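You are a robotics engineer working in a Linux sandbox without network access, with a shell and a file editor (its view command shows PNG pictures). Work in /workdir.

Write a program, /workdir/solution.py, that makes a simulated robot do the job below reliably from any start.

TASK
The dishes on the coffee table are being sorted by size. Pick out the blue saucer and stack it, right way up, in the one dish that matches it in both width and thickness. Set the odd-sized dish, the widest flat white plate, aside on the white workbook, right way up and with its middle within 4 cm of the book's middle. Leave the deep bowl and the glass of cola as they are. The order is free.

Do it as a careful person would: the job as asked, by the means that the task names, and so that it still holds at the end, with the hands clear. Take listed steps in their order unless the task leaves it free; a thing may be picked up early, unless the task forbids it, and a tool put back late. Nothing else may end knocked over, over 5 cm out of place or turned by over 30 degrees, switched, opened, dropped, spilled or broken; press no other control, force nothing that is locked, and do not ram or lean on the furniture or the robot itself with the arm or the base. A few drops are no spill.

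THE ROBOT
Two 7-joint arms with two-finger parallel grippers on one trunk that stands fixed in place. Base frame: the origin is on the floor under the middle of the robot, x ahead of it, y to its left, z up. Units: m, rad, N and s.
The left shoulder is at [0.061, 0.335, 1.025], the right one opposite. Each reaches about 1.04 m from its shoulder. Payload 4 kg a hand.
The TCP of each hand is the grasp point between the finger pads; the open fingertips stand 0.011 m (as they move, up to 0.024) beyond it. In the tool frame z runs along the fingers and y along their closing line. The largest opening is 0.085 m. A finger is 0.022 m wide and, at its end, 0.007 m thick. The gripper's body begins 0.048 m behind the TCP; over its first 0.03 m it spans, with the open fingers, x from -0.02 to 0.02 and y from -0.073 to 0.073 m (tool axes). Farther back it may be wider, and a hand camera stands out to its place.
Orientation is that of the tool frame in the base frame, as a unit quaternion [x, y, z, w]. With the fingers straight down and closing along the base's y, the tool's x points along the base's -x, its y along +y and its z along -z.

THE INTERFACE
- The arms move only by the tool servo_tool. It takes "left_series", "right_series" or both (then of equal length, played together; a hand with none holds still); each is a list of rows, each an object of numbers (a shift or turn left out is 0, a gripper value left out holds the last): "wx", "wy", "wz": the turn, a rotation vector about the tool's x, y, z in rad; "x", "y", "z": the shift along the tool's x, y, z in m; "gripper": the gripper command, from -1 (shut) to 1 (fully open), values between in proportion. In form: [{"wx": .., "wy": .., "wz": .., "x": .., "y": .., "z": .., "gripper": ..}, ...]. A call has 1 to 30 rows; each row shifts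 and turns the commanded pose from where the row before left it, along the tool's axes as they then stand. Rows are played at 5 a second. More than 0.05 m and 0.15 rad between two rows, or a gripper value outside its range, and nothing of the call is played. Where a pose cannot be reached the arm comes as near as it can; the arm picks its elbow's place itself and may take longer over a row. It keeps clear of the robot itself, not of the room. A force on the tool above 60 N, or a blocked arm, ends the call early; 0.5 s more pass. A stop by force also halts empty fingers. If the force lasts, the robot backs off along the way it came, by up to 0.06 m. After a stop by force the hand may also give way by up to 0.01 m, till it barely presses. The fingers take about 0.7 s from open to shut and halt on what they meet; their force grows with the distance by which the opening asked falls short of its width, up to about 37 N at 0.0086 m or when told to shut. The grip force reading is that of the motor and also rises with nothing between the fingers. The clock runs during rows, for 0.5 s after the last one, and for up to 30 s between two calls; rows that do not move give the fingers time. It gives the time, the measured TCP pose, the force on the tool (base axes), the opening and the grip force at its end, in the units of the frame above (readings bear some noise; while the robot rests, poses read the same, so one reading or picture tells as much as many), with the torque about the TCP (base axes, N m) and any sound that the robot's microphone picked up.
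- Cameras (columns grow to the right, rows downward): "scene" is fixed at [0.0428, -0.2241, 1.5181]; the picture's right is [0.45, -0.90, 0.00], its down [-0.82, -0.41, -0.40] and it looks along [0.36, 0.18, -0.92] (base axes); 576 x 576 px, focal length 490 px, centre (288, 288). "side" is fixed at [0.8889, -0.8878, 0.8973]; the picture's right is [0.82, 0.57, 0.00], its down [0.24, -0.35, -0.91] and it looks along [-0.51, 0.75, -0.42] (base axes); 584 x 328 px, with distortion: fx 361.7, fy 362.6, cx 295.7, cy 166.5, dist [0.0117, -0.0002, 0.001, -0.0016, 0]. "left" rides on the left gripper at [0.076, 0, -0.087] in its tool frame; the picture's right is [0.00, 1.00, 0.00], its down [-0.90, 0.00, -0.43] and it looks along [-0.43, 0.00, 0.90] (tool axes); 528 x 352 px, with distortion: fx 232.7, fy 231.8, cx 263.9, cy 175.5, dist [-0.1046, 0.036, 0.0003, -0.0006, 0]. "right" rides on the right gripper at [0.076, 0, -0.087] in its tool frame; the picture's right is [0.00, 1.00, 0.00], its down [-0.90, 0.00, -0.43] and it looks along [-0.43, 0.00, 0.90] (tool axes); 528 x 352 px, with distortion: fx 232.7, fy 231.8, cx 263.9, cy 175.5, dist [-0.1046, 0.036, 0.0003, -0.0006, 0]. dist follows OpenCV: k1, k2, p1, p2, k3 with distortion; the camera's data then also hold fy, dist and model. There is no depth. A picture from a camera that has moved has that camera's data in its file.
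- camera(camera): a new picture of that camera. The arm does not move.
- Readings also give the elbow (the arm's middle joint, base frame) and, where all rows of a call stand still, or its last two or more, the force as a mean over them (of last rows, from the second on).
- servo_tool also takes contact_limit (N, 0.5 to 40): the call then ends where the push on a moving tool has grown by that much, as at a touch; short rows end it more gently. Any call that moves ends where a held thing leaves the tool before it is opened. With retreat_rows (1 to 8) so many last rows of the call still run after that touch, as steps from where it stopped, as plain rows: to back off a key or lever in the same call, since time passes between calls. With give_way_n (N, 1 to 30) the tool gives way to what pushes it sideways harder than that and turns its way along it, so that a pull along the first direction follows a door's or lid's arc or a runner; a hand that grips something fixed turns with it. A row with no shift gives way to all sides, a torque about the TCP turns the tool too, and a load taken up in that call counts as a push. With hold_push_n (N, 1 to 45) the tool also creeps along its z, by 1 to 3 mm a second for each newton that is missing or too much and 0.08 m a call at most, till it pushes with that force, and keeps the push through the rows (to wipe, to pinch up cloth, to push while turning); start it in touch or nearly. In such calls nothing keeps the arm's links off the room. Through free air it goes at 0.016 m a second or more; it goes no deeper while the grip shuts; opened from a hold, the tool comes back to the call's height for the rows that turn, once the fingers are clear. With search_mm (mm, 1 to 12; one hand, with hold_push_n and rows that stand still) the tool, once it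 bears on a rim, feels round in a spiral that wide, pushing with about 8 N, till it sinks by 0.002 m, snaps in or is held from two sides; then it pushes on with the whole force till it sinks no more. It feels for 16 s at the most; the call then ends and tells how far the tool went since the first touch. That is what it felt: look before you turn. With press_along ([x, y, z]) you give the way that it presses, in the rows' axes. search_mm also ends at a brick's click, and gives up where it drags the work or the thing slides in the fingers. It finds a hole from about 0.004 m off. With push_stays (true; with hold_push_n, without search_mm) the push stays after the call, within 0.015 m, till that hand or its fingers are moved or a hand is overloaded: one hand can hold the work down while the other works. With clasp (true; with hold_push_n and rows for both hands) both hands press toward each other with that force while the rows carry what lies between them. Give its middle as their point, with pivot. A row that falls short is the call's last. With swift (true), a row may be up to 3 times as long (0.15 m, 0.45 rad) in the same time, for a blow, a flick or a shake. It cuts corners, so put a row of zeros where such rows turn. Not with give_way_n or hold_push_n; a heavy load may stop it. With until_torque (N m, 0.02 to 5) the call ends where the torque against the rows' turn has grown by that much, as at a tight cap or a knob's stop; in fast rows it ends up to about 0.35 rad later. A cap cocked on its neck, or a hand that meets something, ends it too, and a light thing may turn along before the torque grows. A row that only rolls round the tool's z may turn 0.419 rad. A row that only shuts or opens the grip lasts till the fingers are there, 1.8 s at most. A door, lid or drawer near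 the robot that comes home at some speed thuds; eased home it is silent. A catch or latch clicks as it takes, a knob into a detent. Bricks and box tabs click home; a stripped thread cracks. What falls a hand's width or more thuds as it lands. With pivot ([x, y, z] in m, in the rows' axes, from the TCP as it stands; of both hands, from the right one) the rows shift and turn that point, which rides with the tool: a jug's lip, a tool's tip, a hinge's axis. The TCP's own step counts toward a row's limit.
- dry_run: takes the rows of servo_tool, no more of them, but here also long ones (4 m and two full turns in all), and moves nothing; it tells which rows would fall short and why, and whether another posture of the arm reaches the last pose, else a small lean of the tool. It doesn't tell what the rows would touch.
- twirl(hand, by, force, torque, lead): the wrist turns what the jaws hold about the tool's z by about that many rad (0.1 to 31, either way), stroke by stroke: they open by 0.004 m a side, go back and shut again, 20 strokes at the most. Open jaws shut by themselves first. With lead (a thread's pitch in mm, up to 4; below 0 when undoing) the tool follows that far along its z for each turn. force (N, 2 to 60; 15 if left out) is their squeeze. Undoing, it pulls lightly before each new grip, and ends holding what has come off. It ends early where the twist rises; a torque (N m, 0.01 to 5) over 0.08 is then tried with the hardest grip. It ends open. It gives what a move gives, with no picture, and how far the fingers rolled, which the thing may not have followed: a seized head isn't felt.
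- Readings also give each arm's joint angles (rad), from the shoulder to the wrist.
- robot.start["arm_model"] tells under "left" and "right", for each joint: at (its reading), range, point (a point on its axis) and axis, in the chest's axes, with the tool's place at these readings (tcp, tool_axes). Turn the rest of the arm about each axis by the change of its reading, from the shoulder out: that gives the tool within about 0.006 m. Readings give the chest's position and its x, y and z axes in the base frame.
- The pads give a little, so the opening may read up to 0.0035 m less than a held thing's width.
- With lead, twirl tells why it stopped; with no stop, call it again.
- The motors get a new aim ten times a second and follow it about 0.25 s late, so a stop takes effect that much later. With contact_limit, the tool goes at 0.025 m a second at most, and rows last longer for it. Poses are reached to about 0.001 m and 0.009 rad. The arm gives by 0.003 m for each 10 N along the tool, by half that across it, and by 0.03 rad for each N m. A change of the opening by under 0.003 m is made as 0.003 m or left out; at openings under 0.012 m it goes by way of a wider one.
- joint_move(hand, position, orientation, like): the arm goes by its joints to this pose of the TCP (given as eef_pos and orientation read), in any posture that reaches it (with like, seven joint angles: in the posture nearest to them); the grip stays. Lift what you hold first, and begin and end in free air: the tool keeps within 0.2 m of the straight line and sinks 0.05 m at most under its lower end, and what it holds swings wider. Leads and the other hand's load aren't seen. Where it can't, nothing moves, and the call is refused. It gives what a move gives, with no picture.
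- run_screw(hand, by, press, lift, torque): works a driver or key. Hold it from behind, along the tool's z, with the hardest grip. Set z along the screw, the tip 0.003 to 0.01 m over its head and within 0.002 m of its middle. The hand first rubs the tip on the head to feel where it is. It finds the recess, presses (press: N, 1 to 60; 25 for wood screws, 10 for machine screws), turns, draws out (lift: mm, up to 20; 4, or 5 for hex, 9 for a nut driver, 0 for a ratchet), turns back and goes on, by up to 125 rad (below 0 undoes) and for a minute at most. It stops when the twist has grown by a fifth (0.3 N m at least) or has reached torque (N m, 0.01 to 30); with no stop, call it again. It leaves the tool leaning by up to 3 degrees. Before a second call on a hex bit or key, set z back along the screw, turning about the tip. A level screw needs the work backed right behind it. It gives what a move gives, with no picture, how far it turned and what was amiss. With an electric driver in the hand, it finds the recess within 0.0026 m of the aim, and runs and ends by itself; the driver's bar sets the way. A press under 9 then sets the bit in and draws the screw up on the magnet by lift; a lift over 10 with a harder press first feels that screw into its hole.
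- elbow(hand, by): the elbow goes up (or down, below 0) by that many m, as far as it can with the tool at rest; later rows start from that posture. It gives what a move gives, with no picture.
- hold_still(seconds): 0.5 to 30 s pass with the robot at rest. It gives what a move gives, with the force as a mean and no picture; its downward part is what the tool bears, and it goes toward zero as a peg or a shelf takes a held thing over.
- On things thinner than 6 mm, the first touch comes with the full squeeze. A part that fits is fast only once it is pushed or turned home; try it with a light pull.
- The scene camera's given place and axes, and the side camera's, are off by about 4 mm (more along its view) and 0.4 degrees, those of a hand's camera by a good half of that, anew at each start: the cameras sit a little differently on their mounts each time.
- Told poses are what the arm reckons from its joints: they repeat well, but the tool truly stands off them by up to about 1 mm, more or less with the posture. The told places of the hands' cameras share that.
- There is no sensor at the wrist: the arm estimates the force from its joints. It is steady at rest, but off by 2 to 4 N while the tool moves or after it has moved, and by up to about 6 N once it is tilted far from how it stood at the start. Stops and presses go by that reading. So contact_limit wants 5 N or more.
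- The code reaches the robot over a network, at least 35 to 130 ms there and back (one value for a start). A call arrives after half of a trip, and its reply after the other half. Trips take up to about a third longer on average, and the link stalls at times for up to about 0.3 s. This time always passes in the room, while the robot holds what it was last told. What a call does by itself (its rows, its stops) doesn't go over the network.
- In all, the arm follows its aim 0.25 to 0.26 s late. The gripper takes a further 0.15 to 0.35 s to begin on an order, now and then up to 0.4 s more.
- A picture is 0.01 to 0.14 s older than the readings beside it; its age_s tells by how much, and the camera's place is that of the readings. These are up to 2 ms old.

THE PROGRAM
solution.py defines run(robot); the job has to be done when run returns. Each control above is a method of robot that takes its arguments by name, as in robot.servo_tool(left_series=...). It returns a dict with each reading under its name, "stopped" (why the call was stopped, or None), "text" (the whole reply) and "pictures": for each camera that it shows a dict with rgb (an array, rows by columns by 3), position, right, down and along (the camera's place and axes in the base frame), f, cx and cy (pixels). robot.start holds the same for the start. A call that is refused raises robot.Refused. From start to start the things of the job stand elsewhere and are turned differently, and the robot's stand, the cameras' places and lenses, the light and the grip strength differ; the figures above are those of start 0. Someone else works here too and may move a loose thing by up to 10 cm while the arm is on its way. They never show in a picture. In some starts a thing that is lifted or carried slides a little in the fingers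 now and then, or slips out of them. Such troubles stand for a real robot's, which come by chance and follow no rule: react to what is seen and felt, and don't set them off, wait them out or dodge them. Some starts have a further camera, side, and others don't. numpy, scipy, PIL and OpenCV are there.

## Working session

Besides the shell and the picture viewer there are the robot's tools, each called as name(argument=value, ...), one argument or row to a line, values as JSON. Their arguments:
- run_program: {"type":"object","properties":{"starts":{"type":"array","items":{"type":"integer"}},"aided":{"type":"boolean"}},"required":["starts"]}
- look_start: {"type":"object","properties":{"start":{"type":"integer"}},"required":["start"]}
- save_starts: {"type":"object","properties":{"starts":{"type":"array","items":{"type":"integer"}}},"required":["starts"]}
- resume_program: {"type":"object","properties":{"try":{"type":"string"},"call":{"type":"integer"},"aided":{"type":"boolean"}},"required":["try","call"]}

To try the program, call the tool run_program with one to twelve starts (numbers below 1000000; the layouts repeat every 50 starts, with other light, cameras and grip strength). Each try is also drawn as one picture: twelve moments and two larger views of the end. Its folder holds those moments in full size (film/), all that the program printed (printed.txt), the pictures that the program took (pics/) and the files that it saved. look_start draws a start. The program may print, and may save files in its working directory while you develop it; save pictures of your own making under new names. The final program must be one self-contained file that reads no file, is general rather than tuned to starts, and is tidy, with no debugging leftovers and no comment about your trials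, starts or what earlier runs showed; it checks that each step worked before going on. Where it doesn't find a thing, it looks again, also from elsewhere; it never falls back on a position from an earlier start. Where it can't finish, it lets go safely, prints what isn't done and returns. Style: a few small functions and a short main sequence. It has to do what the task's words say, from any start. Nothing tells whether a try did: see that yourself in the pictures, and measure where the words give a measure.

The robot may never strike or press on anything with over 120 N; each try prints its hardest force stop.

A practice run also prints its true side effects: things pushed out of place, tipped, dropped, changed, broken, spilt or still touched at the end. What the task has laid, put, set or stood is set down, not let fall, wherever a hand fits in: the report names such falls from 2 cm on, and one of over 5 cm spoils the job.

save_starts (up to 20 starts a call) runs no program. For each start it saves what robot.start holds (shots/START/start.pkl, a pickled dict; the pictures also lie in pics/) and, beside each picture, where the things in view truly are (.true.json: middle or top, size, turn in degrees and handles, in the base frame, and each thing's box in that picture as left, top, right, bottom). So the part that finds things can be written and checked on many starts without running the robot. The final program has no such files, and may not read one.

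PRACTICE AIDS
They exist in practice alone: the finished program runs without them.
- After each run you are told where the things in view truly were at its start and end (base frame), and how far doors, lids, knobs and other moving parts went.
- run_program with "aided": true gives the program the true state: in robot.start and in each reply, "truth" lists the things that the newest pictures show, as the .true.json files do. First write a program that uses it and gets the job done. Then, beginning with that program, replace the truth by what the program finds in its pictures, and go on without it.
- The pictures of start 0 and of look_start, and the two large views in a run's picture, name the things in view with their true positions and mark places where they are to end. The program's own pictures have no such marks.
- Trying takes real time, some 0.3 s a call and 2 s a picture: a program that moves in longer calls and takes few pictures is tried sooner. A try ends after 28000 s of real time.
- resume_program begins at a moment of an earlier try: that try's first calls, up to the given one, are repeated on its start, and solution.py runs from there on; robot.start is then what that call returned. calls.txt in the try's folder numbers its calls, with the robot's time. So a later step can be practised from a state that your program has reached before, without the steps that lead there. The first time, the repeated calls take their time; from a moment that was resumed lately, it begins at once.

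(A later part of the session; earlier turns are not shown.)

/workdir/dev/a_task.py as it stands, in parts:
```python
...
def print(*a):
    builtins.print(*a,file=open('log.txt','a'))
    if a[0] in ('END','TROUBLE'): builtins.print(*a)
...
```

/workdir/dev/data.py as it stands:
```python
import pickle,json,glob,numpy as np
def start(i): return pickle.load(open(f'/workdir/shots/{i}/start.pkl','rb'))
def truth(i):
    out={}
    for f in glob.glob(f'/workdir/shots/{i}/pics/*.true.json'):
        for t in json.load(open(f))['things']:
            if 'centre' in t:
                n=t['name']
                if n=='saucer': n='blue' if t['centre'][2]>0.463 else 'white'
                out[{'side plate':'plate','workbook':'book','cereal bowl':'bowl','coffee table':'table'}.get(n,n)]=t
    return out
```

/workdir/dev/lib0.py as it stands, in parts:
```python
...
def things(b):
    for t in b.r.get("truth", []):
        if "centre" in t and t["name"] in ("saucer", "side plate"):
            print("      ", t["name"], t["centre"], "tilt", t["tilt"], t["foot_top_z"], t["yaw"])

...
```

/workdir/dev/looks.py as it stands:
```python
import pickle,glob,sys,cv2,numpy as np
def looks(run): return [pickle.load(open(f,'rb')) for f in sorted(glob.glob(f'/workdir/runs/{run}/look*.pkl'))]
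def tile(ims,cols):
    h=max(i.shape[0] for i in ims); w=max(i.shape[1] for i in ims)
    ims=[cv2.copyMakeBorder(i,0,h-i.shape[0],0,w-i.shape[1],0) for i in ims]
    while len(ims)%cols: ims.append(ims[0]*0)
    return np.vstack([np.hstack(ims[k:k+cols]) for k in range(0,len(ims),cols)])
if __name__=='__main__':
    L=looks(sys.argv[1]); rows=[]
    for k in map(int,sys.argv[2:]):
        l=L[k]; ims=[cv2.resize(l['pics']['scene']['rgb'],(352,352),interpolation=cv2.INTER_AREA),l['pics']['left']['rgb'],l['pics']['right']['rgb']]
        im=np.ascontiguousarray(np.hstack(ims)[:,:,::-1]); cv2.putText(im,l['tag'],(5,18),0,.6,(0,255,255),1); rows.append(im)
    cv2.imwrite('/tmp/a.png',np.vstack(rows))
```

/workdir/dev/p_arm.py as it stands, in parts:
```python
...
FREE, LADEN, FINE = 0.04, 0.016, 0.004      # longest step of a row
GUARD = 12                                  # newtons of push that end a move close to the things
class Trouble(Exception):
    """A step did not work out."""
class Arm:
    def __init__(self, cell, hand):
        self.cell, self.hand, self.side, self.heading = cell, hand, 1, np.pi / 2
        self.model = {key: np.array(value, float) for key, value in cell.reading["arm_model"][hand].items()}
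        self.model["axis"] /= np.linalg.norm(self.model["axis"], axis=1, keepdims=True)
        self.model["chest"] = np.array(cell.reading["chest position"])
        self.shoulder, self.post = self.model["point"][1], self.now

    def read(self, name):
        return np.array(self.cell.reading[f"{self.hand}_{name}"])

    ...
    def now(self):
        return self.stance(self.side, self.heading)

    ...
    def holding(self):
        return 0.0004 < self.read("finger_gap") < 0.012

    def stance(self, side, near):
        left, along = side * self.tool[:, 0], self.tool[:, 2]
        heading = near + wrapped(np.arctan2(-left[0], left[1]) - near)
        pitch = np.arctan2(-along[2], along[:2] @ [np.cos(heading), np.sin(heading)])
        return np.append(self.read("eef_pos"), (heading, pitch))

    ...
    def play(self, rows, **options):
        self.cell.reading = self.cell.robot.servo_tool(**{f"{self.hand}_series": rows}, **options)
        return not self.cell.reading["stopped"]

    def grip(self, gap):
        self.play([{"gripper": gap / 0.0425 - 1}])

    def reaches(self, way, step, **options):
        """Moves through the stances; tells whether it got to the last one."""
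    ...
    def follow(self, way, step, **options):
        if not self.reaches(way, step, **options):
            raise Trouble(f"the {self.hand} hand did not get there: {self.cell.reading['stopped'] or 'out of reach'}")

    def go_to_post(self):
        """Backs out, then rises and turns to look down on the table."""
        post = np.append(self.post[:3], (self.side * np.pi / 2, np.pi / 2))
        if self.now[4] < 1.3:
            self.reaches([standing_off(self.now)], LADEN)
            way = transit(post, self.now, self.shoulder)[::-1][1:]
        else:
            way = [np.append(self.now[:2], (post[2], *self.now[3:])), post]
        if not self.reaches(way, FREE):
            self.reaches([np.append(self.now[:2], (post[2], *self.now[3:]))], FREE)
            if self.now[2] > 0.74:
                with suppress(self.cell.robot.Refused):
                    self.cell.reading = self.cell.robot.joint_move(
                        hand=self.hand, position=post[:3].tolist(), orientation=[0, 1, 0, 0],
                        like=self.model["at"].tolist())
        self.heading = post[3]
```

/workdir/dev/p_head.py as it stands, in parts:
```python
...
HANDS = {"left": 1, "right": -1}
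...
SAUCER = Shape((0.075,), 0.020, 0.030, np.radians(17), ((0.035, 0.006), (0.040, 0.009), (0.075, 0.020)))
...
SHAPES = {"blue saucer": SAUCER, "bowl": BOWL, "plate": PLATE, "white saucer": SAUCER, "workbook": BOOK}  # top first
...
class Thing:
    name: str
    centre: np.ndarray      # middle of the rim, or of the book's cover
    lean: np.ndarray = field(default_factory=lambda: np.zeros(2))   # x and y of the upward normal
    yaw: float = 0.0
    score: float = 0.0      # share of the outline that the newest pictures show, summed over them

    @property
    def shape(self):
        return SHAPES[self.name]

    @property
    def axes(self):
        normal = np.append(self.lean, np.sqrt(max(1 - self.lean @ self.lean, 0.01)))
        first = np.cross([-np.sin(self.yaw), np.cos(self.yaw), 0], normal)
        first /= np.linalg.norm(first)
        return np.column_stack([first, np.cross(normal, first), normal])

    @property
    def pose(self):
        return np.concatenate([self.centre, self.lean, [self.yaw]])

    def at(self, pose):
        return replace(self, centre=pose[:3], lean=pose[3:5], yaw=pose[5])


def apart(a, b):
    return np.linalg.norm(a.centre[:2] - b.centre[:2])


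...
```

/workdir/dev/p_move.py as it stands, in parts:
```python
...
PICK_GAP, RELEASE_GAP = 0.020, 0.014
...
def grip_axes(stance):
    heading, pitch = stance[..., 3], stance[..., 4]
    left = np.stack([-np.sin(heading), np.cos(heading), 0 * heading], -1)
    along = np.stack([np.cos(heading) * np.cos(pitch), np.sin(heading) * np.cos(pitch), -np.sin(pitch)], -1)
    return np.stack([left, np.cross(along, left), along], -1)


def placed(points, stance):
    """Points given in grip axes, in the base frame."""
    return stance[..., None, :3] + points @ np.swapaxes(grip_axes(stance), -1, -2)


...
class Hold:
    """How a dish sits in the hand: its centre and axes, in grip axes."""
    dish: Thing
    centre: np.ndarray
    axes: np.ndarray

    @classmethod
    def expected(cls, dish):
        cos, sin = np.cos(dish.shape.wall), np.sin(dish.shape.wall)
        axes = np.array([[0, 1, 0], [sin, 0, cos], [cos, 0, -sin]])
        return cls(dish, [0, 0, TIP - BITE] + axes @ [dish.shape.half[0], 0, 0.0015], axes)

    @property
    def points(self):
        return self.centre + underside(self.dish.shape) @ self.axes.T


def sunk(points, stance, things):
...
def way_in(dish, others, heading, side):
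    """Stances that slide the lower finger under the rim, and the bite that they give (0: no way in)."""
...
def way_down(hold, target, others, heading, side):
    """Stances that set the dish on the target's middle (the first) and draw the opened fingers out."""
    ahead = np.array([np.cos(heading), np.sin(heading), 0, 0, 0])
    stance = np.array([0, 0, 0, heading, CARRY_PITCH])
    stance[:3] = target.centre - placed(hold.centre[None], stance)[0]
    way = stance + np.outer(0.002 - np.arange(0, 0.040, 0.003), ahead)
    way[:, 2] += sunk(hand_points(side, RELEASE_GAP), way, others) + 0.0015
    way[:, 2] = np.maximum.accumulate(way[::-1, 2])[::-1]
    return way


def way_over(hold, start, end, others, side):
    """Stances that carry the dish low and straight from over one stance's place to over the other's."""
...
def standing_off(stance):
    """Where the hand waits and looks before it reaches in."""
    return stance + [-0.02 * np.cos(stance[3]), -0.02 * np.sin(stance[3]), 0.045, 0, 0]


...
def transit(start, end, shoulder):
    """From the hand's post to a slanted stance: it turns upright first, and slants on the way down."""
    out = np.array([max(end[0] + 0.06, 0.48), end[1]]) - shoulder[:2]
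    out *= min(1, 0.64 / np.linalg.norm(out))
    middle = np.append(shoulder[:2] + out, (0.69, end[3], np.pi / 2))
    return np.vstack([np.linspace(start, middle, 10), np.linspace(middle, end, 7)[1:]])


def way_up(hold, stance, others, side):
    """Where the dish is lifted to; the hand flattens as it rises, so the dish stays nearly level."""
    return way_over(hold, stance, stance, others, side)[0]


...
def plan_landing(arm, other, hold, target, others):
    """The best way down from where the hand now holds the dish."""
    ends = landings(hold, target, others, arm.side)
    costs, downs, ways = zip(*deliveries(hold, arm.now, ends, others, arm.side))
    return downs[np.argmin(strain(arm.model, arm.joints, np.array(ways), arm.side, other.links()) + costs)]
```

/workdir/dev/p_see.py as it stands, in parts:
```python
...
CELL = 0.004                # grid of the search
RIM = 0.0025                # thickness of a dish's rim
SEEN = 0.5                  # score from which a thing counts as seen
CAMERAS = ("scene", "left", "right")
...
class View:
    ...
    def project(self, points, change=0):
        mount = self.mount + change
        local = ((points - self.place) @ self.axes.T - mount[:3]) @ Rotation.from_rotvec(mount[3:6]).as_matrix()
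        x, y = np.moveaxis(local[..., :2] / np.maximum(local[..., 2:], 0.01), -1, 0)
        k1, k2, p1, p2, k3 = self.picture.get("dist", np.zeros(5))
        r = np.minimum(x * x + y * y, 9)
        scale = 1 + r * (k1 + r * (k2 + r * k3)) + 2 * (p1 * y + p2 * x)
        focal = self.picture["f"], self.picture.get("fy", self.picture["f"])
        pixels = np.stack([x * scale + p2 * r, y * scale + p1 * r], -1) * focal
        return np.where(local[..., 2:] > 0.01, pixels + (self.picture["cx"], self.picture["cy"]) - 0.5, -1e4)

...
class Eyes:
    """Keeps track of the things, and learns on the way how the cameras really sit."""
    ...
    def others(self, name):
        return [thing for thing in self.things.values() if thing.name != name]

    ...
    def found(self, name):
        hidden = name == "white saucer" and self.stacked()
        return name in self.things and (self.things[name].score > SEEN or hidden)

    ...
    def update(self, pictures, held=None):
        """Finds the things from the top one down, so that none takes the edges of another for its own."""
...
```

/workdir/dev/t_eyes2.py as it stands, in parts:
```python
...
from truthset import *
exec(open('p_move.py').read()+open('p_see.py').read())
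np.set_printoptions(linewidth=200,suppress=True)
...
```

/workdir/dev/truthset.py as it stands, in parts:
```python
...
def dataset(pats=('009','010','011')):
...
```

```bash
cd /workdir/dev; cat > t_bias.py <<'EOF'
import sys,time
from truthset import *
src=open('p_move.py').read()+open('p_see.py').read()
for a in sys.argv[1:]:
    o,n=a.split('=>'); assert o in src,o; src=src.replace(o,n)
exec(src)
np.set_printoptions(linewidth=200,suppress=True,precision=2)
err={n:[] for n in SHAPES}; M=[]; S=[]
for run,L in dataset(('009','010','011')):
    if run.endswith('19'): continue
    E=Eyes()
    for l in L[:3]: E.update(l['pics'])
    for n in SHAPES: err[n].append((E.things[n].centre-l['T'][n].centre)[:2]*1e3)
    M.append(E.mounts*[1e3,1e3,1e3,1e3,1e3,1e3,1]); S.append([E.things[n].score for n in SHAPES])
print(sys.argv[1:])
for n in SHAPES: print('  ',n,np.mean(err[n],0),np.std(err[n],0),end='')
print('\n',np.mean(M,0),np.mean(S,0))
EOF
export OMP_NUM_THREADS=1 OPENBLAS_NUM_THREADS=1; python t_bias.py > /tmp/b1.txt & python t_bias.py 'RIM = 0.0025=>RIM = 0.0005' > /tmp/b2.txt; wait;  python t_bias.py '"cy"]) - 0.5=>"cy"]) - 0.0' > /tmp/b3.txt & python t_bias.py '"cy"]) - 0.5=>"cy"]) - 1.0' > /tmp/b4.txt; wait; cat /tmp/b?.txt
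```

```text
[]
   blue saucer [1.19 0.29] [1.1 0.7]   bowl [1.28 0.9 ] [1.1  0.85]   plate [1.3  0.43] [1.09 0.59]   white saucer [1.18 0.71] [1.12 0.82]   workbook [ 1.66 -0.29] [1.4  0.77]
 [[-0.69  0.09 -2.14 -0.85 -0.31 -1.17  0.04]
 [ 0.83 -0.48  0.05 -0.82  0.06  1.49  0.08]
 [-0.    0.15  0.61 -0.75  0.67 -0.43 -0.04]] [2.51 2.57 2.47 2.13 1.14]
['RIM = 0.0025=>RIM = 0.0005']
   blue saucer [0.68 0.1 ] [1.09 0.72]   bowl [0.69 0.58] [1.08 0.82]   plate [0.91 0.24] [1.11 0.57]   white saucer [ 0.81 -0.16] [1.08 0.78]   workbook [ 1.2  -0.15] [1.48 0.7 ]
 [[-0.65 -0.09 -0.99 -0.85 -0.41 -1.19  0.03]
 [-0.02 -0.65  0.39 -0.29  0.32  1.27  0.09]
 [ 0.63  0.17  0.94  0.09  0.16 -0.04 -0.01]] [2.51 2.57 2.45 2.15 1.14]
['"cy"]) - 0.5=>"cy"]) - 0.0']
   blue saucer [ 0.63 -0.26] [1.05 0.72]   bowl [0.72 0.5 ] [1.06 0.85]   plate [ 0.77 -0.08] [1.06 0.62]   white saucer [0.63 0.29] [1.07 0.84]   workbook [ 1.09 -0.72] [1.37 0.75]
 [[-0.49  0.21 -2.08 -1.53  0.22 -1.15  0.04]
 [ 1.27 -0.2  -0.24 -1.21  0.47  1.21  0.07]
 [ 0.07  0.33  0.12 -1.54  1.34 -0.23 -0.05]] [2.5  2.57 2.47 2.13 1.14]
['"cy"]) - 0.5=>"cy"]) - 1.0']
   blue saucer [1.76 0.82] [1.13 0.68]   bowl [1.85 1.32] [1.17 0.86]   plate [1.83 0.93] [1.14 0.58]   white saucer [1.76 1.16] [1.17 0.79]   workbook [2.25 0.16] [1.48 0.8 ]
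 [[-0.92 -0.06 -2.22 -0.19 -0.8  -1.2   0.04]
 [ 0.42 -0.77  0.33 -0.47 -0.36  1.77  0.09]
 [-0.07 -0.04  1.08 -0.03 -0.02 -0.65 -0.04]] [2.52 2.58 2.46 2.13 1.14]
```

```bash
cd /workdir/dev; python - <<'EOF'
s=open('p_see.py').read()
s=s.replace("RIM = 0.0025                # thickness of a dish's rim","RIM = 0.001                 # how much lower a rim's edge shows on the camera's side")
s=s.replace('''self.picture["cy"]) - 0.5, -1e4)''','''self.picture["cy"]), -1e4)''')
open('p_see.py','w').write(s)
s=open('p_move.py').read()
s=s.replace('''    @property
    def points(self):
        return self.centre + underside''','''    @classmethod
    def seen(cls, dish, stance):
        axes = grip_axes(stance)
        return cls(dish, (dish.centre - stance[:3]) @ axes, axes.T @ dish.axes)

    def dish_at(self, stance):
        return replace(self.dish, centre=placed(self.centre[None], stance)[0], lean=grip_axes(stance)[:2] @ self.axes[:, 2])

    @property
    def points(self):
        return self.centre + underside''')
s=s.replace("way = stance + np.outer(0.002 - np.arange","way = stance + np.outer(0.003 - np.arange")
open('p_move.py','w').write(s)
s=open('p_arm.py').read()
s=s.replace('''        self.shoulder, self.post = self.model["point"][1], self.now
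''','''        self.shoulder, self.post, self.shut = self.model["point"][1], self.now[:3], False
''')
s=s.replace('''        return 0.0004 < self.read("finger_gap") < 0.012
''','''        return self.shut and self.read("finger_gap") > 0.0004
''')
s=s.replace('''        self.play([{"gripper": gap / 0.0425 - 1}])
''','''        self.play([{"gripper": gap / 0.0425 - 1}])
        self.shut = gap == 0
''')
s=s.replace("np.append(self.post[:3], (self.side","np.append(self.post, (self.side")
s=s.replace('''        self.heading = post[3]
''','''        self.heading = post[3]
        if not self.shut:
            self.grip(0)
''')
open('p_arm.py','w').write(s.rstrip()+'\n')
EOF
cat > p_task.py <<'EOF'


class Cell:
    """The robot, its newest readings and what it has seen."""

    def __init__(self, robot):
        self.robot, self.reading, self.eyes = robot, robot.start, Eyes()
        self.arms = [Arm(self, hand) for hand in HANDS]
        self.things, self.others = self.eyes.things, self.eyes.others
        self.eyes.update(robot.start["pictures"])

    def look(self, held=None):
        self.eyes.update({name: self.robot.camera(camera=name)["pictures"][name] for name in CAMERAS}, held)

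    def look_at(self, arm, hold):
        """Looks with the dish in the hand; gives how it sits there now."""
        name = hold.dish.name
        self.things[name] = hold.dish_at(arm.now)
        self.look(name)
        return Hold.seen(self.things[name], arm.now)

    def survey(self):
        """Looks with both hands up and clear, from one pair of posts after another until all is found."""
        for ahead, aside, height in POSTS:
            x, y, _ = self.things["plate"].centre if "plate" in self.things else (0.5, 0, 0)
            for arm in self.arms:
                arm.post = np.array([np.clip(x, 0.42, 0.6) + ahead, HANDS[arm.hand] * aside + 0.6 * y, height])
                if np.linalg.norm(arm.now[:3] - arm.post) > 0.02:
                    arm.go_to_post()
            self.look()
            if all(map(self.eyes.found, SHAPES)):
                return


# ---------------------------------------------------------------- the job

STEPS = (("blue saucer", "white saucer", 0.011), ("plate", "workbook", 0.025))      # what, where, how near
POSTS = ((0, 0.33, 0.85), (0.06, 0.45, 0.82), (-0.02, 0.22, 0.88))                  # ahead, aside, height
TRIES = 5


def pick(cell, arm, name, heading):
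    """Takes the dish by its rim and lifts it; gives how it sits in the hand."""
    def way():
        return way_in(cell.things[name], cell.others(name), heading, arm.side)

    arm.grip(PICK_GAP)
    arm.follow(transit(arm.now, standing_off(way()[0][0]), arm.shoulder)[1:], FREE)
    cell.look()
    stances, bite = way()
    if not cell.eyes.found(name) or bite < 0.004 or np.linalg.norm(standing_off(stances[0])[:3] - arm.now[:3]) > 0.02:
        raise Trouble(f"the {name} is not where it was")
    arm.follow(stances[:1], FINE, contact_limit=GUARD)
    arm.reaches(stances[1:], FINE, contact_limit=GUARD)
    arm.grip(0)
    if not arm.holding:
        raise Trouble(f"the fingers missed the {name}")
    hold = Hold.expected(cell.things[name])
    arm.follow([way_up(hold, arm.now, cell.others(name), arm.side)], 0.006)
    return hold


def carry(cell, arm, hold, goal):
    """Brings the dish over the goal; gives how it then sits in the hand."""
    name, other = hold.dish.name, cell.arms[arm is cell.arms[0]]
    for moves in range(5):
        hold = cell.look_at(arm, hold)
        if not arm.holding:
            raise Trouble(f"the {name} slipped out")
        off = apart(cell.things[name], cell.things[goal])
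        if moves and off < 0.012:
            return hold
        if off > 0.04 or not moves:
            down = plan_landing(arm, other, hold, cell.things[goal], cell.others(name))
        else:
            down = way_down(hold, cell.things[goal], cell.others(name), arm.now[3], arm.side)
        arm.follow(way_over(hold, arm.now, down[0], cell.others(name), arm.side), LADEN)
    raise Trouble(f"the {name} did not get over the {goal}")


def set_down(cell, arm, hold, target):
    """Lowers the dish onto the target's middle, opens a little and draws the fingers out."""
    down = way_down(hold, target, cell.others(hold.dish.name), arm.now[3], arm.side)
    arm.reaches([np.append(down[0, :2], arm.now[2:])], FINE, contact_limit=GUARD)
    arm.reaches(down[:1], FINE, contact_limit=GUARD)
    cell.things[hold.dish.name] = hold.dish_at(arm.now)
    arm.grip(RELEASE_GAP)
    arm.reaches(down[1:], FINE)


def transfer(cell, name, goal):
    """Moves the dish onto the goal. If that fails on the way, the dish is set down where it is."""
    plan = plan_pick(cell.arms, cell.things[name], cell.things[goal], cell.others(name))
    if plan is None:
        raise Trouble(f"no hand can take the {name}")
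    arm, side, heading = plan
    arm.side, arm.heading = side, side * np.pi / 2
    try:
        set_down(cell, arm, carry(cell, arm, pick(cell, arm, name, heading), goal), cell.things[goal])
    finally:
        if arm.holding:
            hold = Hold.expected(cell.things[name])
            set_down(cell, arm, hold, hold.dish_at(arm.now))
        arm.go_to_post()


def undone(cell):
    """The steps that the newest look does not show as done."""
    def done(name, goal, near):
        dish, target = cell.things[name], cell.things[goal]
        return apart(dish, target) < near and np.linalg.norm(dish.lean) < 0.12

    return [(name, goal) for name, goal, near in STEPS
            if not (cell.eyes.found(name) and cell.eyes.found(goal) and done(name, goal, near))]


def possible(cell, name, goal):
    """Both things are found, and no saucer lies on the plate that is to be moved or on the book."""
    if not all(map(cell.eyes.found, (name, goal, "blue saucer"))):
        return False
    return name != "plate" or apart(cell.things["blue saucer"], cell.things[name]) > 0.16


def run(robot):
    cell, tries = Cell(robot), {name: 0 for name, _, _ in STEPS}
    cell.survey()
    while steps := [step for step in undone(cell) if tries[step[0]] < TRIES and possible(cell, *step)]:
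        tries[steps[0][0]] += 1
        try:
            transfer(cell, *steps[0])
        except (Trouble, robot.Refused) as trouble:
            print(f"Trouble: {trouble}.")
        cell.survey()
    for name, goal in undone(cell):
        print(f"Not done: the {name} is not seen to lie in the middle of the {goal}.")
EOF
cat > dev_log.py <<'EOF'


import pickle
def _log(*a): print(*a,file=open('log.txt','a'))
_N={'side plate':'plate','workbook':'workbook','cereal bowl':'bowl'}
_S={'n':0,'T':{}}
def _truth(r):
    out=''
    for t in r.get('truth',[]):
        if 'centre' not in t or t['name'] not in (*_N,'saucer'): continue
        key=_N.get(t['name']) or 'saucer'
        c=np.array(t['centre'])
        if not any(np.linalg.norm(c-o)<.002 for o in _S['T'].get(key,[])[-(4 if key=='saucer' else 1):]):
            _S['T'].setdefault(key,[]).append(c); out+=f" [{key} {c.round(3)} tilt {t.get('tilt')}]"
    return out
def _look(self,held=None):
    rep={c:self.robot.camera(camera=c) for c in CAMERAS}
    pics={c:rep[c]['pictures'][c] for c in CAMERAS}; truth=[]
    for r in rep.values(): truth+=[t for t in r.get('truth',[]) if 'centre' in t and not any(t['centre']==u['centre'] for u in truth)]
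    pickle.dump(dict(held=held,pics=pics,before=dict(self.things),mounts=self.eyes.mounts.copy(),doubt=self.eyes.doubt.copy(),truth=truth,reading={k:v for k,v in self.reading.items() if k!='pictures'}),open(f"look{_S['n']:02d}.pkl",'wb'))
    self.eyes.update(pics,held)
    out=f"LOOK {_S['n']} t={self.reading['time']:.0f} held={held}"; _S['n']+=1
    for n,t in self.things.items():
        mid=t.centre-t.axes[:,2]*t.shape.height/2
        out+=f"\n      {n:12} {t.score:.2f} {mid.round(4)} tilt {np.degrees(np.linalg.norm(t.lean)):.0f}"
        c=[u for u in truth if (_N.get(u['name']) or u['name'])==(n if t.shape is not SAUCER else 'saucer')]
        if c:
            u=min(c,key=lambda u:np.linalg.norm(mid-u['centre'])); out+=f"  err {((mid-u['centre'])*1e3).round(1)} true tilt {u.get('tilt')}"
    _log(out)
Cell.look=_look
_play=Arm.play
def _p(self,rows,**o):
    ok=_play(self,rows,**o); r=self.cell.reading
    _log(f"  {r['time']:6.1f} {self.hand} {len(rows)} rows {'G' if 'gripper' in rows[0] else ''} {o or ''} at {self.now[:3].round(4)} h {np.degrees(self.now[3]):.0f} p {np.degrees(self.now[4]):.0f} gap {self.read('finger_gap')} f {self.read('ft_force').round(0)} {r['stopped'] or ''} {r.get('sound') or ''}{_truth(r)}")
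    return ok
Arm.play=_p
_plan=plan_pick
def plan_pick(*a):
    p=_plan(*a); _log('PLAN',a[1].name,p and (p[0].hand,p[1],round(np.degrees(p[2])))); return p
EOF
cat > build.sh <<'EOF'
#!/bin/bash
cd /workdir/dev
cat p_head.py p_see.py p_move.py p_arm.py p_task.py > /workdir/solution.py
[ "$1" = dev ] && cat dev_log.py >> /workdir/solution.py
[ -n "$2" ] && cat $2 >> /workdir/solution.py
python -c "import ast;ast.parse(open('/workdir/solution.py').read())"; wc /workdir/solution.py
EOF
chmod +x build.sh; ./build.sh dev; python --version
```

```text
  849  5002 41615 /workdir/solution.py
Python 3.13.15
```

run_program(
  starts=[0,10,19,12],
  aided=true,
)

```text
start 0: the program crashed; ended at 9 s after 7 calls; force stops 0; side effects: none; picture: runs/015_start0/film.png
truly, at the start (base frame, m): saucer middle [0.45, -0.008, 0.466], turned -90.0 degrees; saucer top [0.392, 0.26, 0.456], turned 121.0 degrees; side plate middle [0.45, -0.008, 0.46], turned -90.0 degrees; workbook middle [0.475, -0.356, 0.457], turned -26.0 degrees; cereal bowl middle [0.67, 0.152, 0.484], turned -90.0 degrees; saucer middle [0.392, 0.26, 0.46], turned 121.0 degrees; coffee table middle [0.538, 0.002, 0.225], turned -92.0 degrees; glass middle [0.711, 0.393, 0.515], turned -90.0 degrees
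truly, at the end (base frame, m): saucer middle [0.45, -0.008, 0.466], turned -90.0 degrees; saucer top [0.392, 0.26, 0.456], turned 121.0 degrees; side plate middle [0.45, -0.008, 0.46], turned -90.0 degrees; workbook middle [0.475, -0.356, 0.457], turned -26.0 degrees; saucer middle [0.392, 0.26, 0.46], turned 121.0 degrees; glass middle [0.711, 0.393, 0.515], turned -90.0 degrees
Traceback (most recent call last):
  File "solution.py", line 801, in run
    cell.survey()
    ~~~~~~~~~~~^^
  File "solution.py", line 705, in survey
    self.look()
    ~~~~~~~~~^^
  File "solution.py", line 830, in _look
    pickle.dump(dict(held=held,pics=pics,before=dict(self.things),mounts=self.eyes.mounts.copy(),doubt=self.eyes.doubt.copy(),truth=truth,reading={k:v for k,v in self.reading.items() if k!='pictures'}),open(f"look{_S['n']:02d}.pkl",'wb'))
    ~~~~~~~~~~~^^^^^^^^^^^^^^^^^^^^^^^^^^^^^^^^^^^^^^^^^^^^^^^^^^^^^^^^^^^^^^^^^^^^^^^^^^^^^^^^^^^^^^^^^^^^^^^^^^^^^^^^^^^^^^^^^^^^^^^^^^^^^^^^^^^^^^^^^^^^^^^^^^^^^^^^^^^^^^^^^^^^^^^^^^^^^^^^^^^^^^^^^^^^^^^^^^^^^^^^^^^^^^^^^^^^^^^^^^^^^^^
_pickle.PicklingError: Can't pickle <class '<run_path>.Thing'>: import of module '<run_path>' failed

start 10: the program crashed; ended at 10 s after 7 calls; force stops 0; side effects: none; picture: runs/015_start10/film.png
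truly, at the start (base frame, m): saucer middle [0.45, 0.214, 0.466], turned -90.0 degrees; saucer top [0.399, 0.433, 0.456], turned -29.0 degrees; side plate middle [0.45, 0.214, 0.46], turned -90.0 degrees; workbook middle [0.535, -0.135, 0.457], turned -155.0 degrees; glass middle [0.711, 0.615, 0.515], turned -90.0 degrees; cereal bowl middle [0.67, 0.374, 0.484], turned -90.0 degrees; saucer middle [0.399, 0.433, 0.46], turned -29.0 degrees; coffee table middle [0.538, 0.224, 0.225], turned -92.0 degrees
truly, at the end (base frame, m): saucer middle [0.45, 0.214, 0.466], turned -90.0 degrees; saucer top [0.399, 0.433, 0.456], turned -29.0 degrees; side plate middle [0.45, 0.214, 0.46], turned -90.0 degrees; workbook middle [0.535, -0.135, 0.457], turned -155.0 degrees; saucer middle [0.399, 0.433, 0.46], turned -29.0 degrees; cereal bowl middle [0.67, 0.374, 0.484], turned -90.0 degrees
Traceback (most recent call last):
  File "solution.py", line 801, in run
    cell.survey()
    ~~~~~~~~~~~^^
  File "solution.py", line 705, in survey
    self.look()
    ~~~~~~~~~^^
  File "solution.py", line 830, in _look
    pickle.dump(dict(held=held,pics=pics,before=dict(self.things),mounts=self.eyes.mounts.copy(),doubt=self.eyes.doubt.copy(),truth=truth,reading={k:v for k,v in self.reading.items() if k!='pictures'}),open(f"look{_S['n']:02d}.pkl",'wb'))
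    ~~~~~~~~~~~^^^^^^^^^^^^^^^^^^^^^^^^^^^^^^^^^^^^^^^^^^^^^^^^^^^^^^^^^^^^^^^^^^^^^^^^^^^^^^^^^^^^^^^^^^^^^^^^^^^^^^^^^^^^^^^^^^^^^^^^^^^^^^^^^^^^^^^^^^^^^^^^^^^^^^^^^^^^^^^^^^^^^^^^^^^^^^^^^^^^^^^^^^^^^^^^^^^^^^^^^^^^^^^^^^^^^^^^^^^^^^^
_pickle.PicklingError: Can't pickle <class '<run_path>.Thing'>: import of module '<run_path>' failed

start 19: the program crashed; ended at 9 s after 7 calls; force stops 0; side effects: none; picture: runs/015_start19/film.png
truly, at the start (base frame, m): saucer middle [0.338, -0.03, 0.466], turned -90.0 degrees; saucer top [0.298, 0.359, 0.456], turned 1.0 degrees; side plate middle [0.338, -0.03, 0.46], turned -90.0 degrees; workbook middle [0.388, -0.372, 0.457], turned 25.0 degrees; glass middle [0.599, 0.371, 0.515], turned -90.0 degrees; cereal bowl middle [0.558, 0.13, 0.484], turned -90.0 degrees; saucer middle [0.298, 0.359, 0.46], turned 1.0 degrees; coffee table middle [0.426, -0.02, 0.225], turned -92.0 degrees
truly, at the end (base frame, m): saucer middle [0.338, -0.03, 0.466], turned -90.0 degrees; saucer top [0.298, 0.359, 0.456], turned 1.0 degrees; side plate middle [0.338, -0.03, 0.46], turned -90.0 degrees; workbook middle [0.388, -0.372, 0.457], turned 25.0 degrees; glass middle [0.599, 0.371, 0.515], turned -90.0 degrees; saucer middle [0.298, 0.359, 0.46], turned 1.0 degrees; cereal bowl middle [0.558, 0.13, 0.484], turned -90.0 degrees
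Traceback (most recent call last):
  File "solution.py", line 801, in run
    cell.survey()
    ~~~~~~~~~~~^^
  File "solution.py", line 705, in survey
    self.look()
    ~~~~~~~~~^^
  File "solution.py", line 830, in _look
    pickle.dump(dict(held=held,pics=pics,before=dict(self.things),mounts=self.eyes.mounts.copy(),doubt=self.eyes.doubt.copy(),truth=truth,reading={k:v for k,v in self.reading.items() if k!='pictures'}),open(f"look{_S['n']:02d}.pkl",'wb'))
    ~~~~~~~~~~~^^^^^^^^^^^^^^^^^^^^^^^^^^^^^^^^^^^^^^^^^^^^^^^^^^^^^^^^^^^^^^^^^^^^^^^^^^^^^^^^^^^^^^^^^^^^^^^^^^^^^^^^^^^^^^^^^^^^^^^^^^^^^^^^^^^^^^^^^^^^^^^^^^^^^^^^^^^^^^^^^^^^^^^^^^^^^^^^^^^^^^^^^^^^^^^^^^^^^^^^^^^^^^^^^^^^^^^^^^^^^^^
_pickle.PicklingError: Can't pickle <class '<run_path>.Thing'>: import of module '<run_path>' failed

start 12: the program crashed; ended at 11 s after 7 calls; force stops 0; side effects: none; picture: runs/015_start12/film.png
truly, at the start (base frame, m): saucer middle [0.45, 0.003, 0.466], turned -90.0 degrees; saucer top [0.423, 0.394, 0.456], turned -82.0 degrees; side plate middle [0.45, 0.003, 0.46], turned -90.0 degrees; workbook middle [0.511, -0.26, 0.457], turned 175.0 degrees; coffee table middle [0.538, 0.013, 0.225], turned -92.0 degrees; saucer middle [0.423, 0.394, 0.46], turned -82.0 degrees; cereal bowl middle [0.67, 0.163, 0.484], turned -90.0 degrees; glass middle [0.711, 0.404, 0.515], turned -90.0 degrees
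truly, at the end (base frame, m): saucer middle [0.45, 0.003, 0.466], turned -90.0 degrees; saucer top [0.423, 0.394, 0.456], turned -82.0 degrees; side plate middle [0.45, 0.003, 0.46], turned -90.0 degrees; workbook middle [0.511, -0.26, 0.457], turned 175.0 degrees; saucer middle [0.423, 0.394, 0.46], turned -82.0 degrees; glass middle [0.711, 0.404, 0.515], turned -90.0 degrees
Traceback (most recent call last):
  File "solution.py", line 801, in run
    cell.survey()
    ~~~~~~~~~~~^^
  File "solution.py", line 705, in survey
    self.look()
    ~~~~~~~~~^^
  File "solution.py", line 830, in _look
    pickle.dump(dict(held=held,pics=pics,before=dict(self.things),mounts=self.eyes.mounts.copy(),doubt=self.eyes.doubt.copy(),truth=truth,reading={k:v for k,v in self.reading.items() if k!='pictures'}),open(f"look{_S['n']:02d}.pkl",'wb'))
    ~~~~~~~~~~~^^^^^^^^^^^^^^^^^^^^^^^^^^^^^^^^^^^^^^^^^^^^^^^^^^^^^^^^^^^^^^^^^^^^^^^^^^^^^^^^^^^^^^^^^^^^^^^^^^^^^^^^^^^^^^^^^^^^^^^^^^^^^^^^^^^^^^^^^^^^^^^^^^^^^^^^^^^^^^^^^^^^^^^^^^^^^^^^^^^^^^^^^^^^^^^^^^^^^^^^^^^^^^^^^^^^^^^^^^^^^^^
_pickle.PicklingError: Can't pickle <class '<run_path>.Thing'>: import of module '<run_path>' failed
```

```bash
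cd /workdir/dev; sed -i 's/before=dict(self.things)/before={n:t.pose for n,t in self.things.items()}/' dev_log.py; ./build.sh dev
```

```text
  849  5006 41639 /workdir/solution.py
```

run_program(
  starts=[0,10,19,12],
  aided=true,
)

```text
start 0: the program ran to its end; ended at 125 s after 67 calls; force stops 0; side effects: none; picture: runs/016_start0/film.png
truly, at the start (base frame, m): saucer middle [0.45, -0.008, 0.466], turned -90.0 degrees; saucer top [0.392, 0.26, 0.456], turned 121.0 degrees; side plate middle [0.45, -0.008, 0.46], turned -90.0 degrees; workbook middle [0.475, -0.356, 0.457], turned -26.0 degrees; cereal bowl middle [0.67, 0.152, 0.484], turned -90.0 degrees; saucer middle [0.392, 0.26, 0.46], turned 121.0 degrees; coffee table middle [0.538, 0.002, 0.225], turned -92.0 degrees; glass middle [0.711, 0.393, 0.515], turned -90.0 degrees
truly, at the end (base frame, m): saucer middle [0.393, 0.26, 0.466], turned -78.0 degrees; saucer top [0.392, 0.26, 0.456], turned 121.0 degrees; side plate middle [0.476, -0.358, 0.474], turned -103.0 degrees; workbook middle [0.475, -0.356, 0.457], turned -26.0 degrees; cereal bowl middle [0.67, 0.152, 0.484], turned -90.0 degrees; saucer middle [0.392, 0.26, 0.46], turned 121.0 degrees

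start 10: the program ran to its end; ended at 129 s after 66 calls; force stops 0; side effects: none; picture: runs/016_start10/film.png
truly, at the start (base frame, m): saucer middle [0.45, 0.214, 0.466], turned -90.0 degrees; saucer top [0.399, 0.433, 0.456], turned -29.0 degrees; side plate middle [0.45, 0.214, 0.46], turned -90.0 degrees; workbook middle [0.535, -0.135, 0.457], turned -155.0 degrees; glass middle [0.711, 0.615, 0.515], turned -90.0 degrees; cereal bowl middle [0.67, 0.374, 0.484], turned -90.0 degrees; saucer middle [0.399, 0.433, 0.46], turned -29.0 degrees; coffee table middle [0.538, 0.224, 0.225], turned -92.0 degrees
truly, at the end (base frame, m): saucer middle [0.404, 0.437, 0.467], turned -103.0 degrees; saucer top [0.399, 0.433, 0.456], turned -29.0 degrees; side plate middle [0.533, -0.137, 0.474], turned -90.0 degrees; workbook middle [0.535, -0.135, 0.457], turned -155.0 degrees; cereal bowl middle [0.67, 0.374, 0.484], turned -90.0 degrees

start 19: the program ran to its end; ended at 132 s after 67 calls; force stops 0; side effects: none; picture: runs/016_start19/film.png
truly, at the start (base frame, m): saucer middle [0.338, -0.03, 0.466], turned -90.0 degrees; saucer top [0.298, 0.359, 0.456], turned 1.0 degrees; side plate middle [0.338, -0.03, 0.46], turned -90.0 degrees; workbook middle [0.388, -0.372, 0.457], turned 25.0 degrees; glass middle [0.599, 0.371, 0.515], turned -90.0 degrees; cereal bowl middle [0.558, 0.13, 0.484], turned -90.0 degrees; saucer middle [0.298, 0.359, 0.46], turned 1.0 degrees; coffee table middle [0.426, -0.02, 0.225], turned -92.0 degrees
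truly, at the end (base frame, m): saucer middle [0.297, 0.356, 0.466], turned -86.0 degrees; saucer top [0.297, 0.358, 0.456], turned 0.0 degrees; side plate middle [0.387, -0.372, 0.474], turned -86.0 degrees; workbook middle [0.388, -0.372, 0.457], turned 25.0 degrees; cereal bowl middle [0.558, 0.13, 0.484], turned -90.0 degrees

start 12: the program ran to its end; ended at 130 s after 67 calls; force stops 0; side effects: none; picture: runs/016_start12/film.png
truly, at the start (base frame, m): saucer middle [0.45, 0.003, 0.466], turned -90.0 degrees; saucer top [0.423, 0.394, 0.456], turned -82.0 degrees; side plate middle [0.45, 0.003, 0.46], turned -90.0 degrees; workbook middle [0.511, -0.26, 0.457], turned 175.0 degrees; coffee table middle [0.538, 0.013, 0.225], turned -92.0 degrees; saucer middle [0.423, 0.394, 0.46], turned -82.0 degrees; cereal bowl middle [0.67, 0.163, 0.484], turned -90.0 degrees; glass middle [0.711, 0.404, 0.515], turned -90.0 degrees
truly, at the end (base frame, m): saucer middle [0.423, 0.39, 0.466], turned -92.0 degrees; saucer top [0.423, 0.394, 0.456], turned -82.0 degrees; side plate middle [0.511, -0.262, 0.474], turned -104.0 degrees; workbook middle [0.511, -0.26, 0.457], turned 175.0 degrees; cereal bowl middle [0.67, 0.163, 0.484], turned -90.0 degrees
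```

```bash
cd /workdir/runs; cat 016_start10/log.txt | grep -v 'bowl  \|workbook  '; cat 016_start10/printed.txt
```

```text
     3.1 left 6 rows   at [0.4484 0.4586 0.8503] h 90 p 90 gap 0.0851 f [ 1. -0. -1.]   [saucer [0.45  0.214 0.466] tilt 0] [plate [0.45  0.214 0.46 ] tilt 0] [workbook [ 0.535 -0.135  0.457] tilt 0] [saucer [0.399 0.433 0.46 ] tilt 0] [bowl [0.67  0.374 0.484] tilt 0]
     4.9 left 1 rows G  at [0.4485 0.4583 0.8498] h 90 p 90 gap 0.0 f [ 0. -0. -1.]  
     7.3 right 9 rows   at [ 0.4483 -0.2013  0.851 ] h 90 p 90 gap 0.0851 f [ 0.  0. -0.]  
     9.2 right 1 rows G  at [ 0.449  -0.2015  0.85  ] h 90 p 90 gap 0.0 f [-1. -0. -1.]  
LOOK 0 t=9 held=None
      blue saucer  3.00 [0.4487 0.2134 0.466 ] tilt 0  err [-1.3 -0.6  0. ] true tilt 0
      plate        3.00 [0.4488 0.2136 0.46  ] tilt 0  err [-1.2 -0.4  0. ] true tilt 0
      white saucer 2.00 [0.3977 0.4323 0.46  ] tilt 0  err [-1.3 -0.7 -0. ] true tilt 0
PLAN blue saucer ('right', 1, 75)
    16.1 right 1 rows G  at [ 0.4491 -0.2015  0.85  ] h 90 p 90 gap 0.0199 f [-1. -0. -0.]  
    20.2 right 15 rows   at [0.413  0.0842 0.5683] h 75 p 48 gap 0.0199 f [ 0. -0.  0.]  
LOOK 1 t=20 held=None
      blue saucer  2.74 [0.4497 0.2141 0.466 ] tilt 0  err [-0.3  0.1  0. ] true tilt 0
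      plate        2.64 [0.4499 0.214  0.46  ] tilt 0  err [-0.1  0.   0. ] true tilt 0
      white saucer 2.69 [0.3985 0.4327 0.4601] tilt 0  err [-0.5 -0.3  0.1] true tilt 0
    26.1 right 13 rows  {'contact_limit': 12} at [0.4191 0.1045 0.5229] h 75 p 48 gap 0.0199 f [-0. -1.  0.]  
    30.7 right 20 rows  {'contact_limit': 12} at [0.4309 0.1433 0.4897] h 75 p 48 gap 0.0196 f [ 1. -2.  3.]  
    32.7 right 7 rows  {'contact_limit': 12} at [0.4342 0.1553 0.4847] h 75 p 48 gap 0.0199 f [ 0. -4.  2.]   [saucer [0.452 0.221 0.466] tilt 0]
    34.2 right 1 rows G  at [0.4352 0.1586 0.4881] h 75 p 47 gap 0.0101 f [-1. -2.  5.]   [saucer [0.455 0.227 0.468] tilt 4]
    37.8 right 14 rows   at [0.4342 0.1574 0.5195] h 75 p 32 gap 0.0031 f [ 0.  0. -2.]   [saucer [0.454 0.226 0.492] tilt 14]
LOOK 2 t=38 held=blue saucer
      blue saucer  1.89 [0.4541 0.2262 0.4927] tilt 14  err [0.1 0.2 0.7] true tilt 14
      plate        1.76 [0.45   0.2136 0.46  ] tilt 0  err [-0.  -0.4  0. ] true tilt 0
      white saucer 2.52 [0.3983 0.4326 0.4601] tilt 0  err [-0.7 -0.4  0.1] true tilt 0
    44.1 right 16 rows   at [0.3797 0.3639 0.5301] h 75 p 31 gap 0.0017 f [-0. -1. -1.]   [saucer [0.4   0.442 0.495] tilt 14] [saucer [0.399 0.433 0.46 ] tilt 0]
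LOOK 3 t=44 held=blue saucer
      blue saucer  2.05 [0.3991 0.441  0.4965] tilt 15  err [ 0.1 -1.   1.5] true tilt 14
      plate        1.55 [0.4499 0.2133 0.46  ] tilt 0  err [-0.1 -0.7  0. ] true tilt 0
      white saucer 0.37 [0.399  0.4325 0.4601] tilt 0  err [-0.  -0.5  0.1] true tilt 0
    48.0 right 3 rows  {'contact_limit': 12} at [0.3801 0.3562 0.5301] h 75 p 31 gap 0.0017 f [-0. -1. -2.]   [saucer [0.4   0.434 0.495] tilt 15]
    50.4 right 9 rows  {'contact_limit': 12} at [0.3796 0.3555 0.4971] h 75 p 31 gap 0.0011 f [-1. -2. -0.]   [saucer [0.4   0.437 0.47 ] tilt 7]
    51.7 right 1 rows G  at [0.3794 0.3556 0.4969] h 75 p 31 gap 0.014 f [-1. -1.  0.]   [saucer [0.4   0.436 0.468] tilt 3]
    55.1 right 14 rows   at [0.37   0.319  0.4915] h 75 p 31 gap 0.014 f [1. 1. 2.]   [saucer [0.4   0.435 0.466] tilt 0] [saucer [0.399 0.433 0.46 ] tilt 0]
    56.7 right 4 rows   at [0.3645 0.2987 0.5354] h 75 p 31 gap 0.014 f [ 0. -1.  0.]  
    61.4 right 20 rows   at [0.4297 0.0204 0.7617] h 82 p 90 gap 0.014 f [-0. -0.  1.]  
    64.0 right 10 rows   at [ 0.4488 -0.2011  0.8503] h 90 p 90 gap 0.014 f [-0. -1. -0.]  
    65.2 right 1 rows G  at [ 0.4487 -0.2008  0.8502] h 90 p 90 gap 0.0 f [-0.  0. -2.]  
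LOOK 4 t=65 held=None
      blue saucer  1.91 [0.3993 0.4337 0.4661] tilt 0  err [-0.7 -1.3  0.1] true tilt 0
      plate        3.00 [0.4502 0.2135 0.46  ] tilt 0  err [ 0.2 -0.5  0. ] true tilt 0
      white saucer 0.10 [0.399  0.4325 0.4601] tilt 0  err [-0.  -0.5  0.1] true tilt 0
PLAN plate ('left', -1, -90)
    71.6 left 1 rows G  at [0.4485 0.4583 0.8498] h -90 p 90 gap 0.0199 f [ 0. -0. -1.]  
    75.3 left 15 rows   at [0.4512 0.3723 0.562 ] h -90 p 48 gap 0.0199 f [ 3. -2.  1.]  
LOOK 5 t=75 held=None
      blue saucer  0.79 [0.3986 0.4338 0.4661] tilt 0  err [-1.4 -1.2  0.1] true tilt 0
      plate        2.69 [0.4498 0.2132 0.46  ] tilt 0  err [-0.2 -0.8  0. ] true tilt 0
      white saucer 0.12 [0.399  0.4325 0.4601] tilt 0  err [-0.  -0.5  0.1] true tilt 0
    81.2 left 13 rows  {'contact_limit': 12} at [0.4492 0.3514 0.5161] h -90 p 48 gap 0.0199 f [ 2. -3.  1.]  
    85.8 left 20 rows  {'contact_limit': 12} at [0.4504 0.3121 0.482 ] h -90 p 48 gap 0.0199 f [ 2. -1. -0.]   [saucer [0.402 0.436 0.466] tilt 0]
    87.9 left 7 rows  {'contact_limit': 12} at [0.4497 0.298  0.4783] h -90 p 48 gap 0.0199 f [ 2. -1. -1.]   [saucer [0.404 0.437 0.467] tilt 1] [plate [0.45  0.204 0.46 ] tilt 0]
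    89.1 left 1 rows G  at [0.4497 0.2978 0.4806] h -90 p 47 gap 0.0092 f [3. 1. 2.]   [plate [0.45  0.2   0.462] tilt 2]
    92.7 left 15 rows   at [0.4496 0.2988 0.5083] h -90 p 32 gap 0.0048 f [ 2. -2. -3.]   [plate [0.45  0.199 0.483] tilt 9]
LOOK 6 t=93 held=plate
      blue saucer  0.14 [0.3986 0.4338 0.4661] tilt 0  err [-0.4  0.8  6.1] true tilt 0
      plate        2.20 [0.4498 0.197  0.4835] tilt 8  err [-0.2 -1.   0.5] true tilt 9
      white saucer 0.00 [0.399  0.4325 0.4601] tilt 0  err [-0.  -0.5  0.1] true tilt 0
    99.7 left 20 rows   at [0.5039 0.0861 0.5236] h -90 p 31 gap 0.0048 f [ 3. -2. -3.]   [plate [ 0.505 -0.016  0.501] tilt 7]
   102.5 left 11 rows   at [ 0.5341 -0.0346  0.5224] h -90 p 31 gap 0.0048 f [ 2. -2. -4.]   [plate [ 0.535 -0.137  0.499] tilt 7]
LOOK 7 t=102 held=plate
      blue saucer  0.27 [0.4031 0.4362 0.4666] tilt 1  err [-0.9 -0.8 -0.4] true tilt 1
      plate        1.35 [ 0.5355 -0.1378  0.5002] tilt 7  err [ 0.5 -1.8  0.2] true tilt 7
      white saucer 0.05 [0.399  0.4325 0.4601] tilt 0  err [-5.  -4.5 -6.9] true tilt 1
   105.7 left 1 rows  {'contact_limit': 12} at [ 0.5342 -0.0343  0.5228] h -90 p 31 gap 0.0048 f [ 2. -3. -4.]  
   108.1 left 9 rows  {'contact_limit': 12} at [ 0.5337 -0.0343  0.4909] h -90 p 30 gap 0.0045 f [ 3. -1. -0.]   [plate [ 0.534 -0.137  0.475] tilt 2]
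   109.3 left 1 rows G  at [ 0.5339 -0.035   0.4902] h -90 p 31 gap 0.014 f [ 2. -2.  0.]  
   113.1 left 16 rows   at [0.5337 0.0047 0.4774] h -90 p 31 gap 0.014 f [ 2. -2.  0.]  
   114.6 left 4 rows   at [0.5333 0.0246 0.5222] h -90 p 31 gap 0.014 f [ 3. -2.  0.]  
   119.4 left 20 rows   at [0.5301 0.2175 0.7621] h -90 p 90 gap 0.014 f [ 0. -1.  0.]  
   122.2 left 10 rows   at [0.451  0.4579 0.8505] h -90 p 90 gap 0.014 f [ 1. -1. -1.]  
   123.4 left 1 rows G  at [0.4511 0.4576 0.8504] h -90 p 90 gap 0.0 f [ 1. -1. -1.]  
   126.2 left 7 rows   at [0.5347 0.2477 0.8495] h -90 p 90 gap 0.0 f [ 1.  0. -1.]  
   128.2 right 7 rows   at [ 0.5366 -0.414   0.8503] h 90 p 90 gap 0.0 f [-0. -0. -0.]  
LOOK 8 t=128 held=None
      blue saucer  0.79 [0.4045 0.4357 0.4667] tilt 1  err [ 0.5 -1.3 -0.3] true tilt 1
      plate        2.04 [ 0.5335 -0.1377  0.474 ] tilt 0  err [ 0.5 -0.7 -0. ] true tilt 0
      white saucer 0.08 [0.399  0.4325 0.4601] tilt 0  err [-5.  -4.5 -6.9] true tilt 1
```

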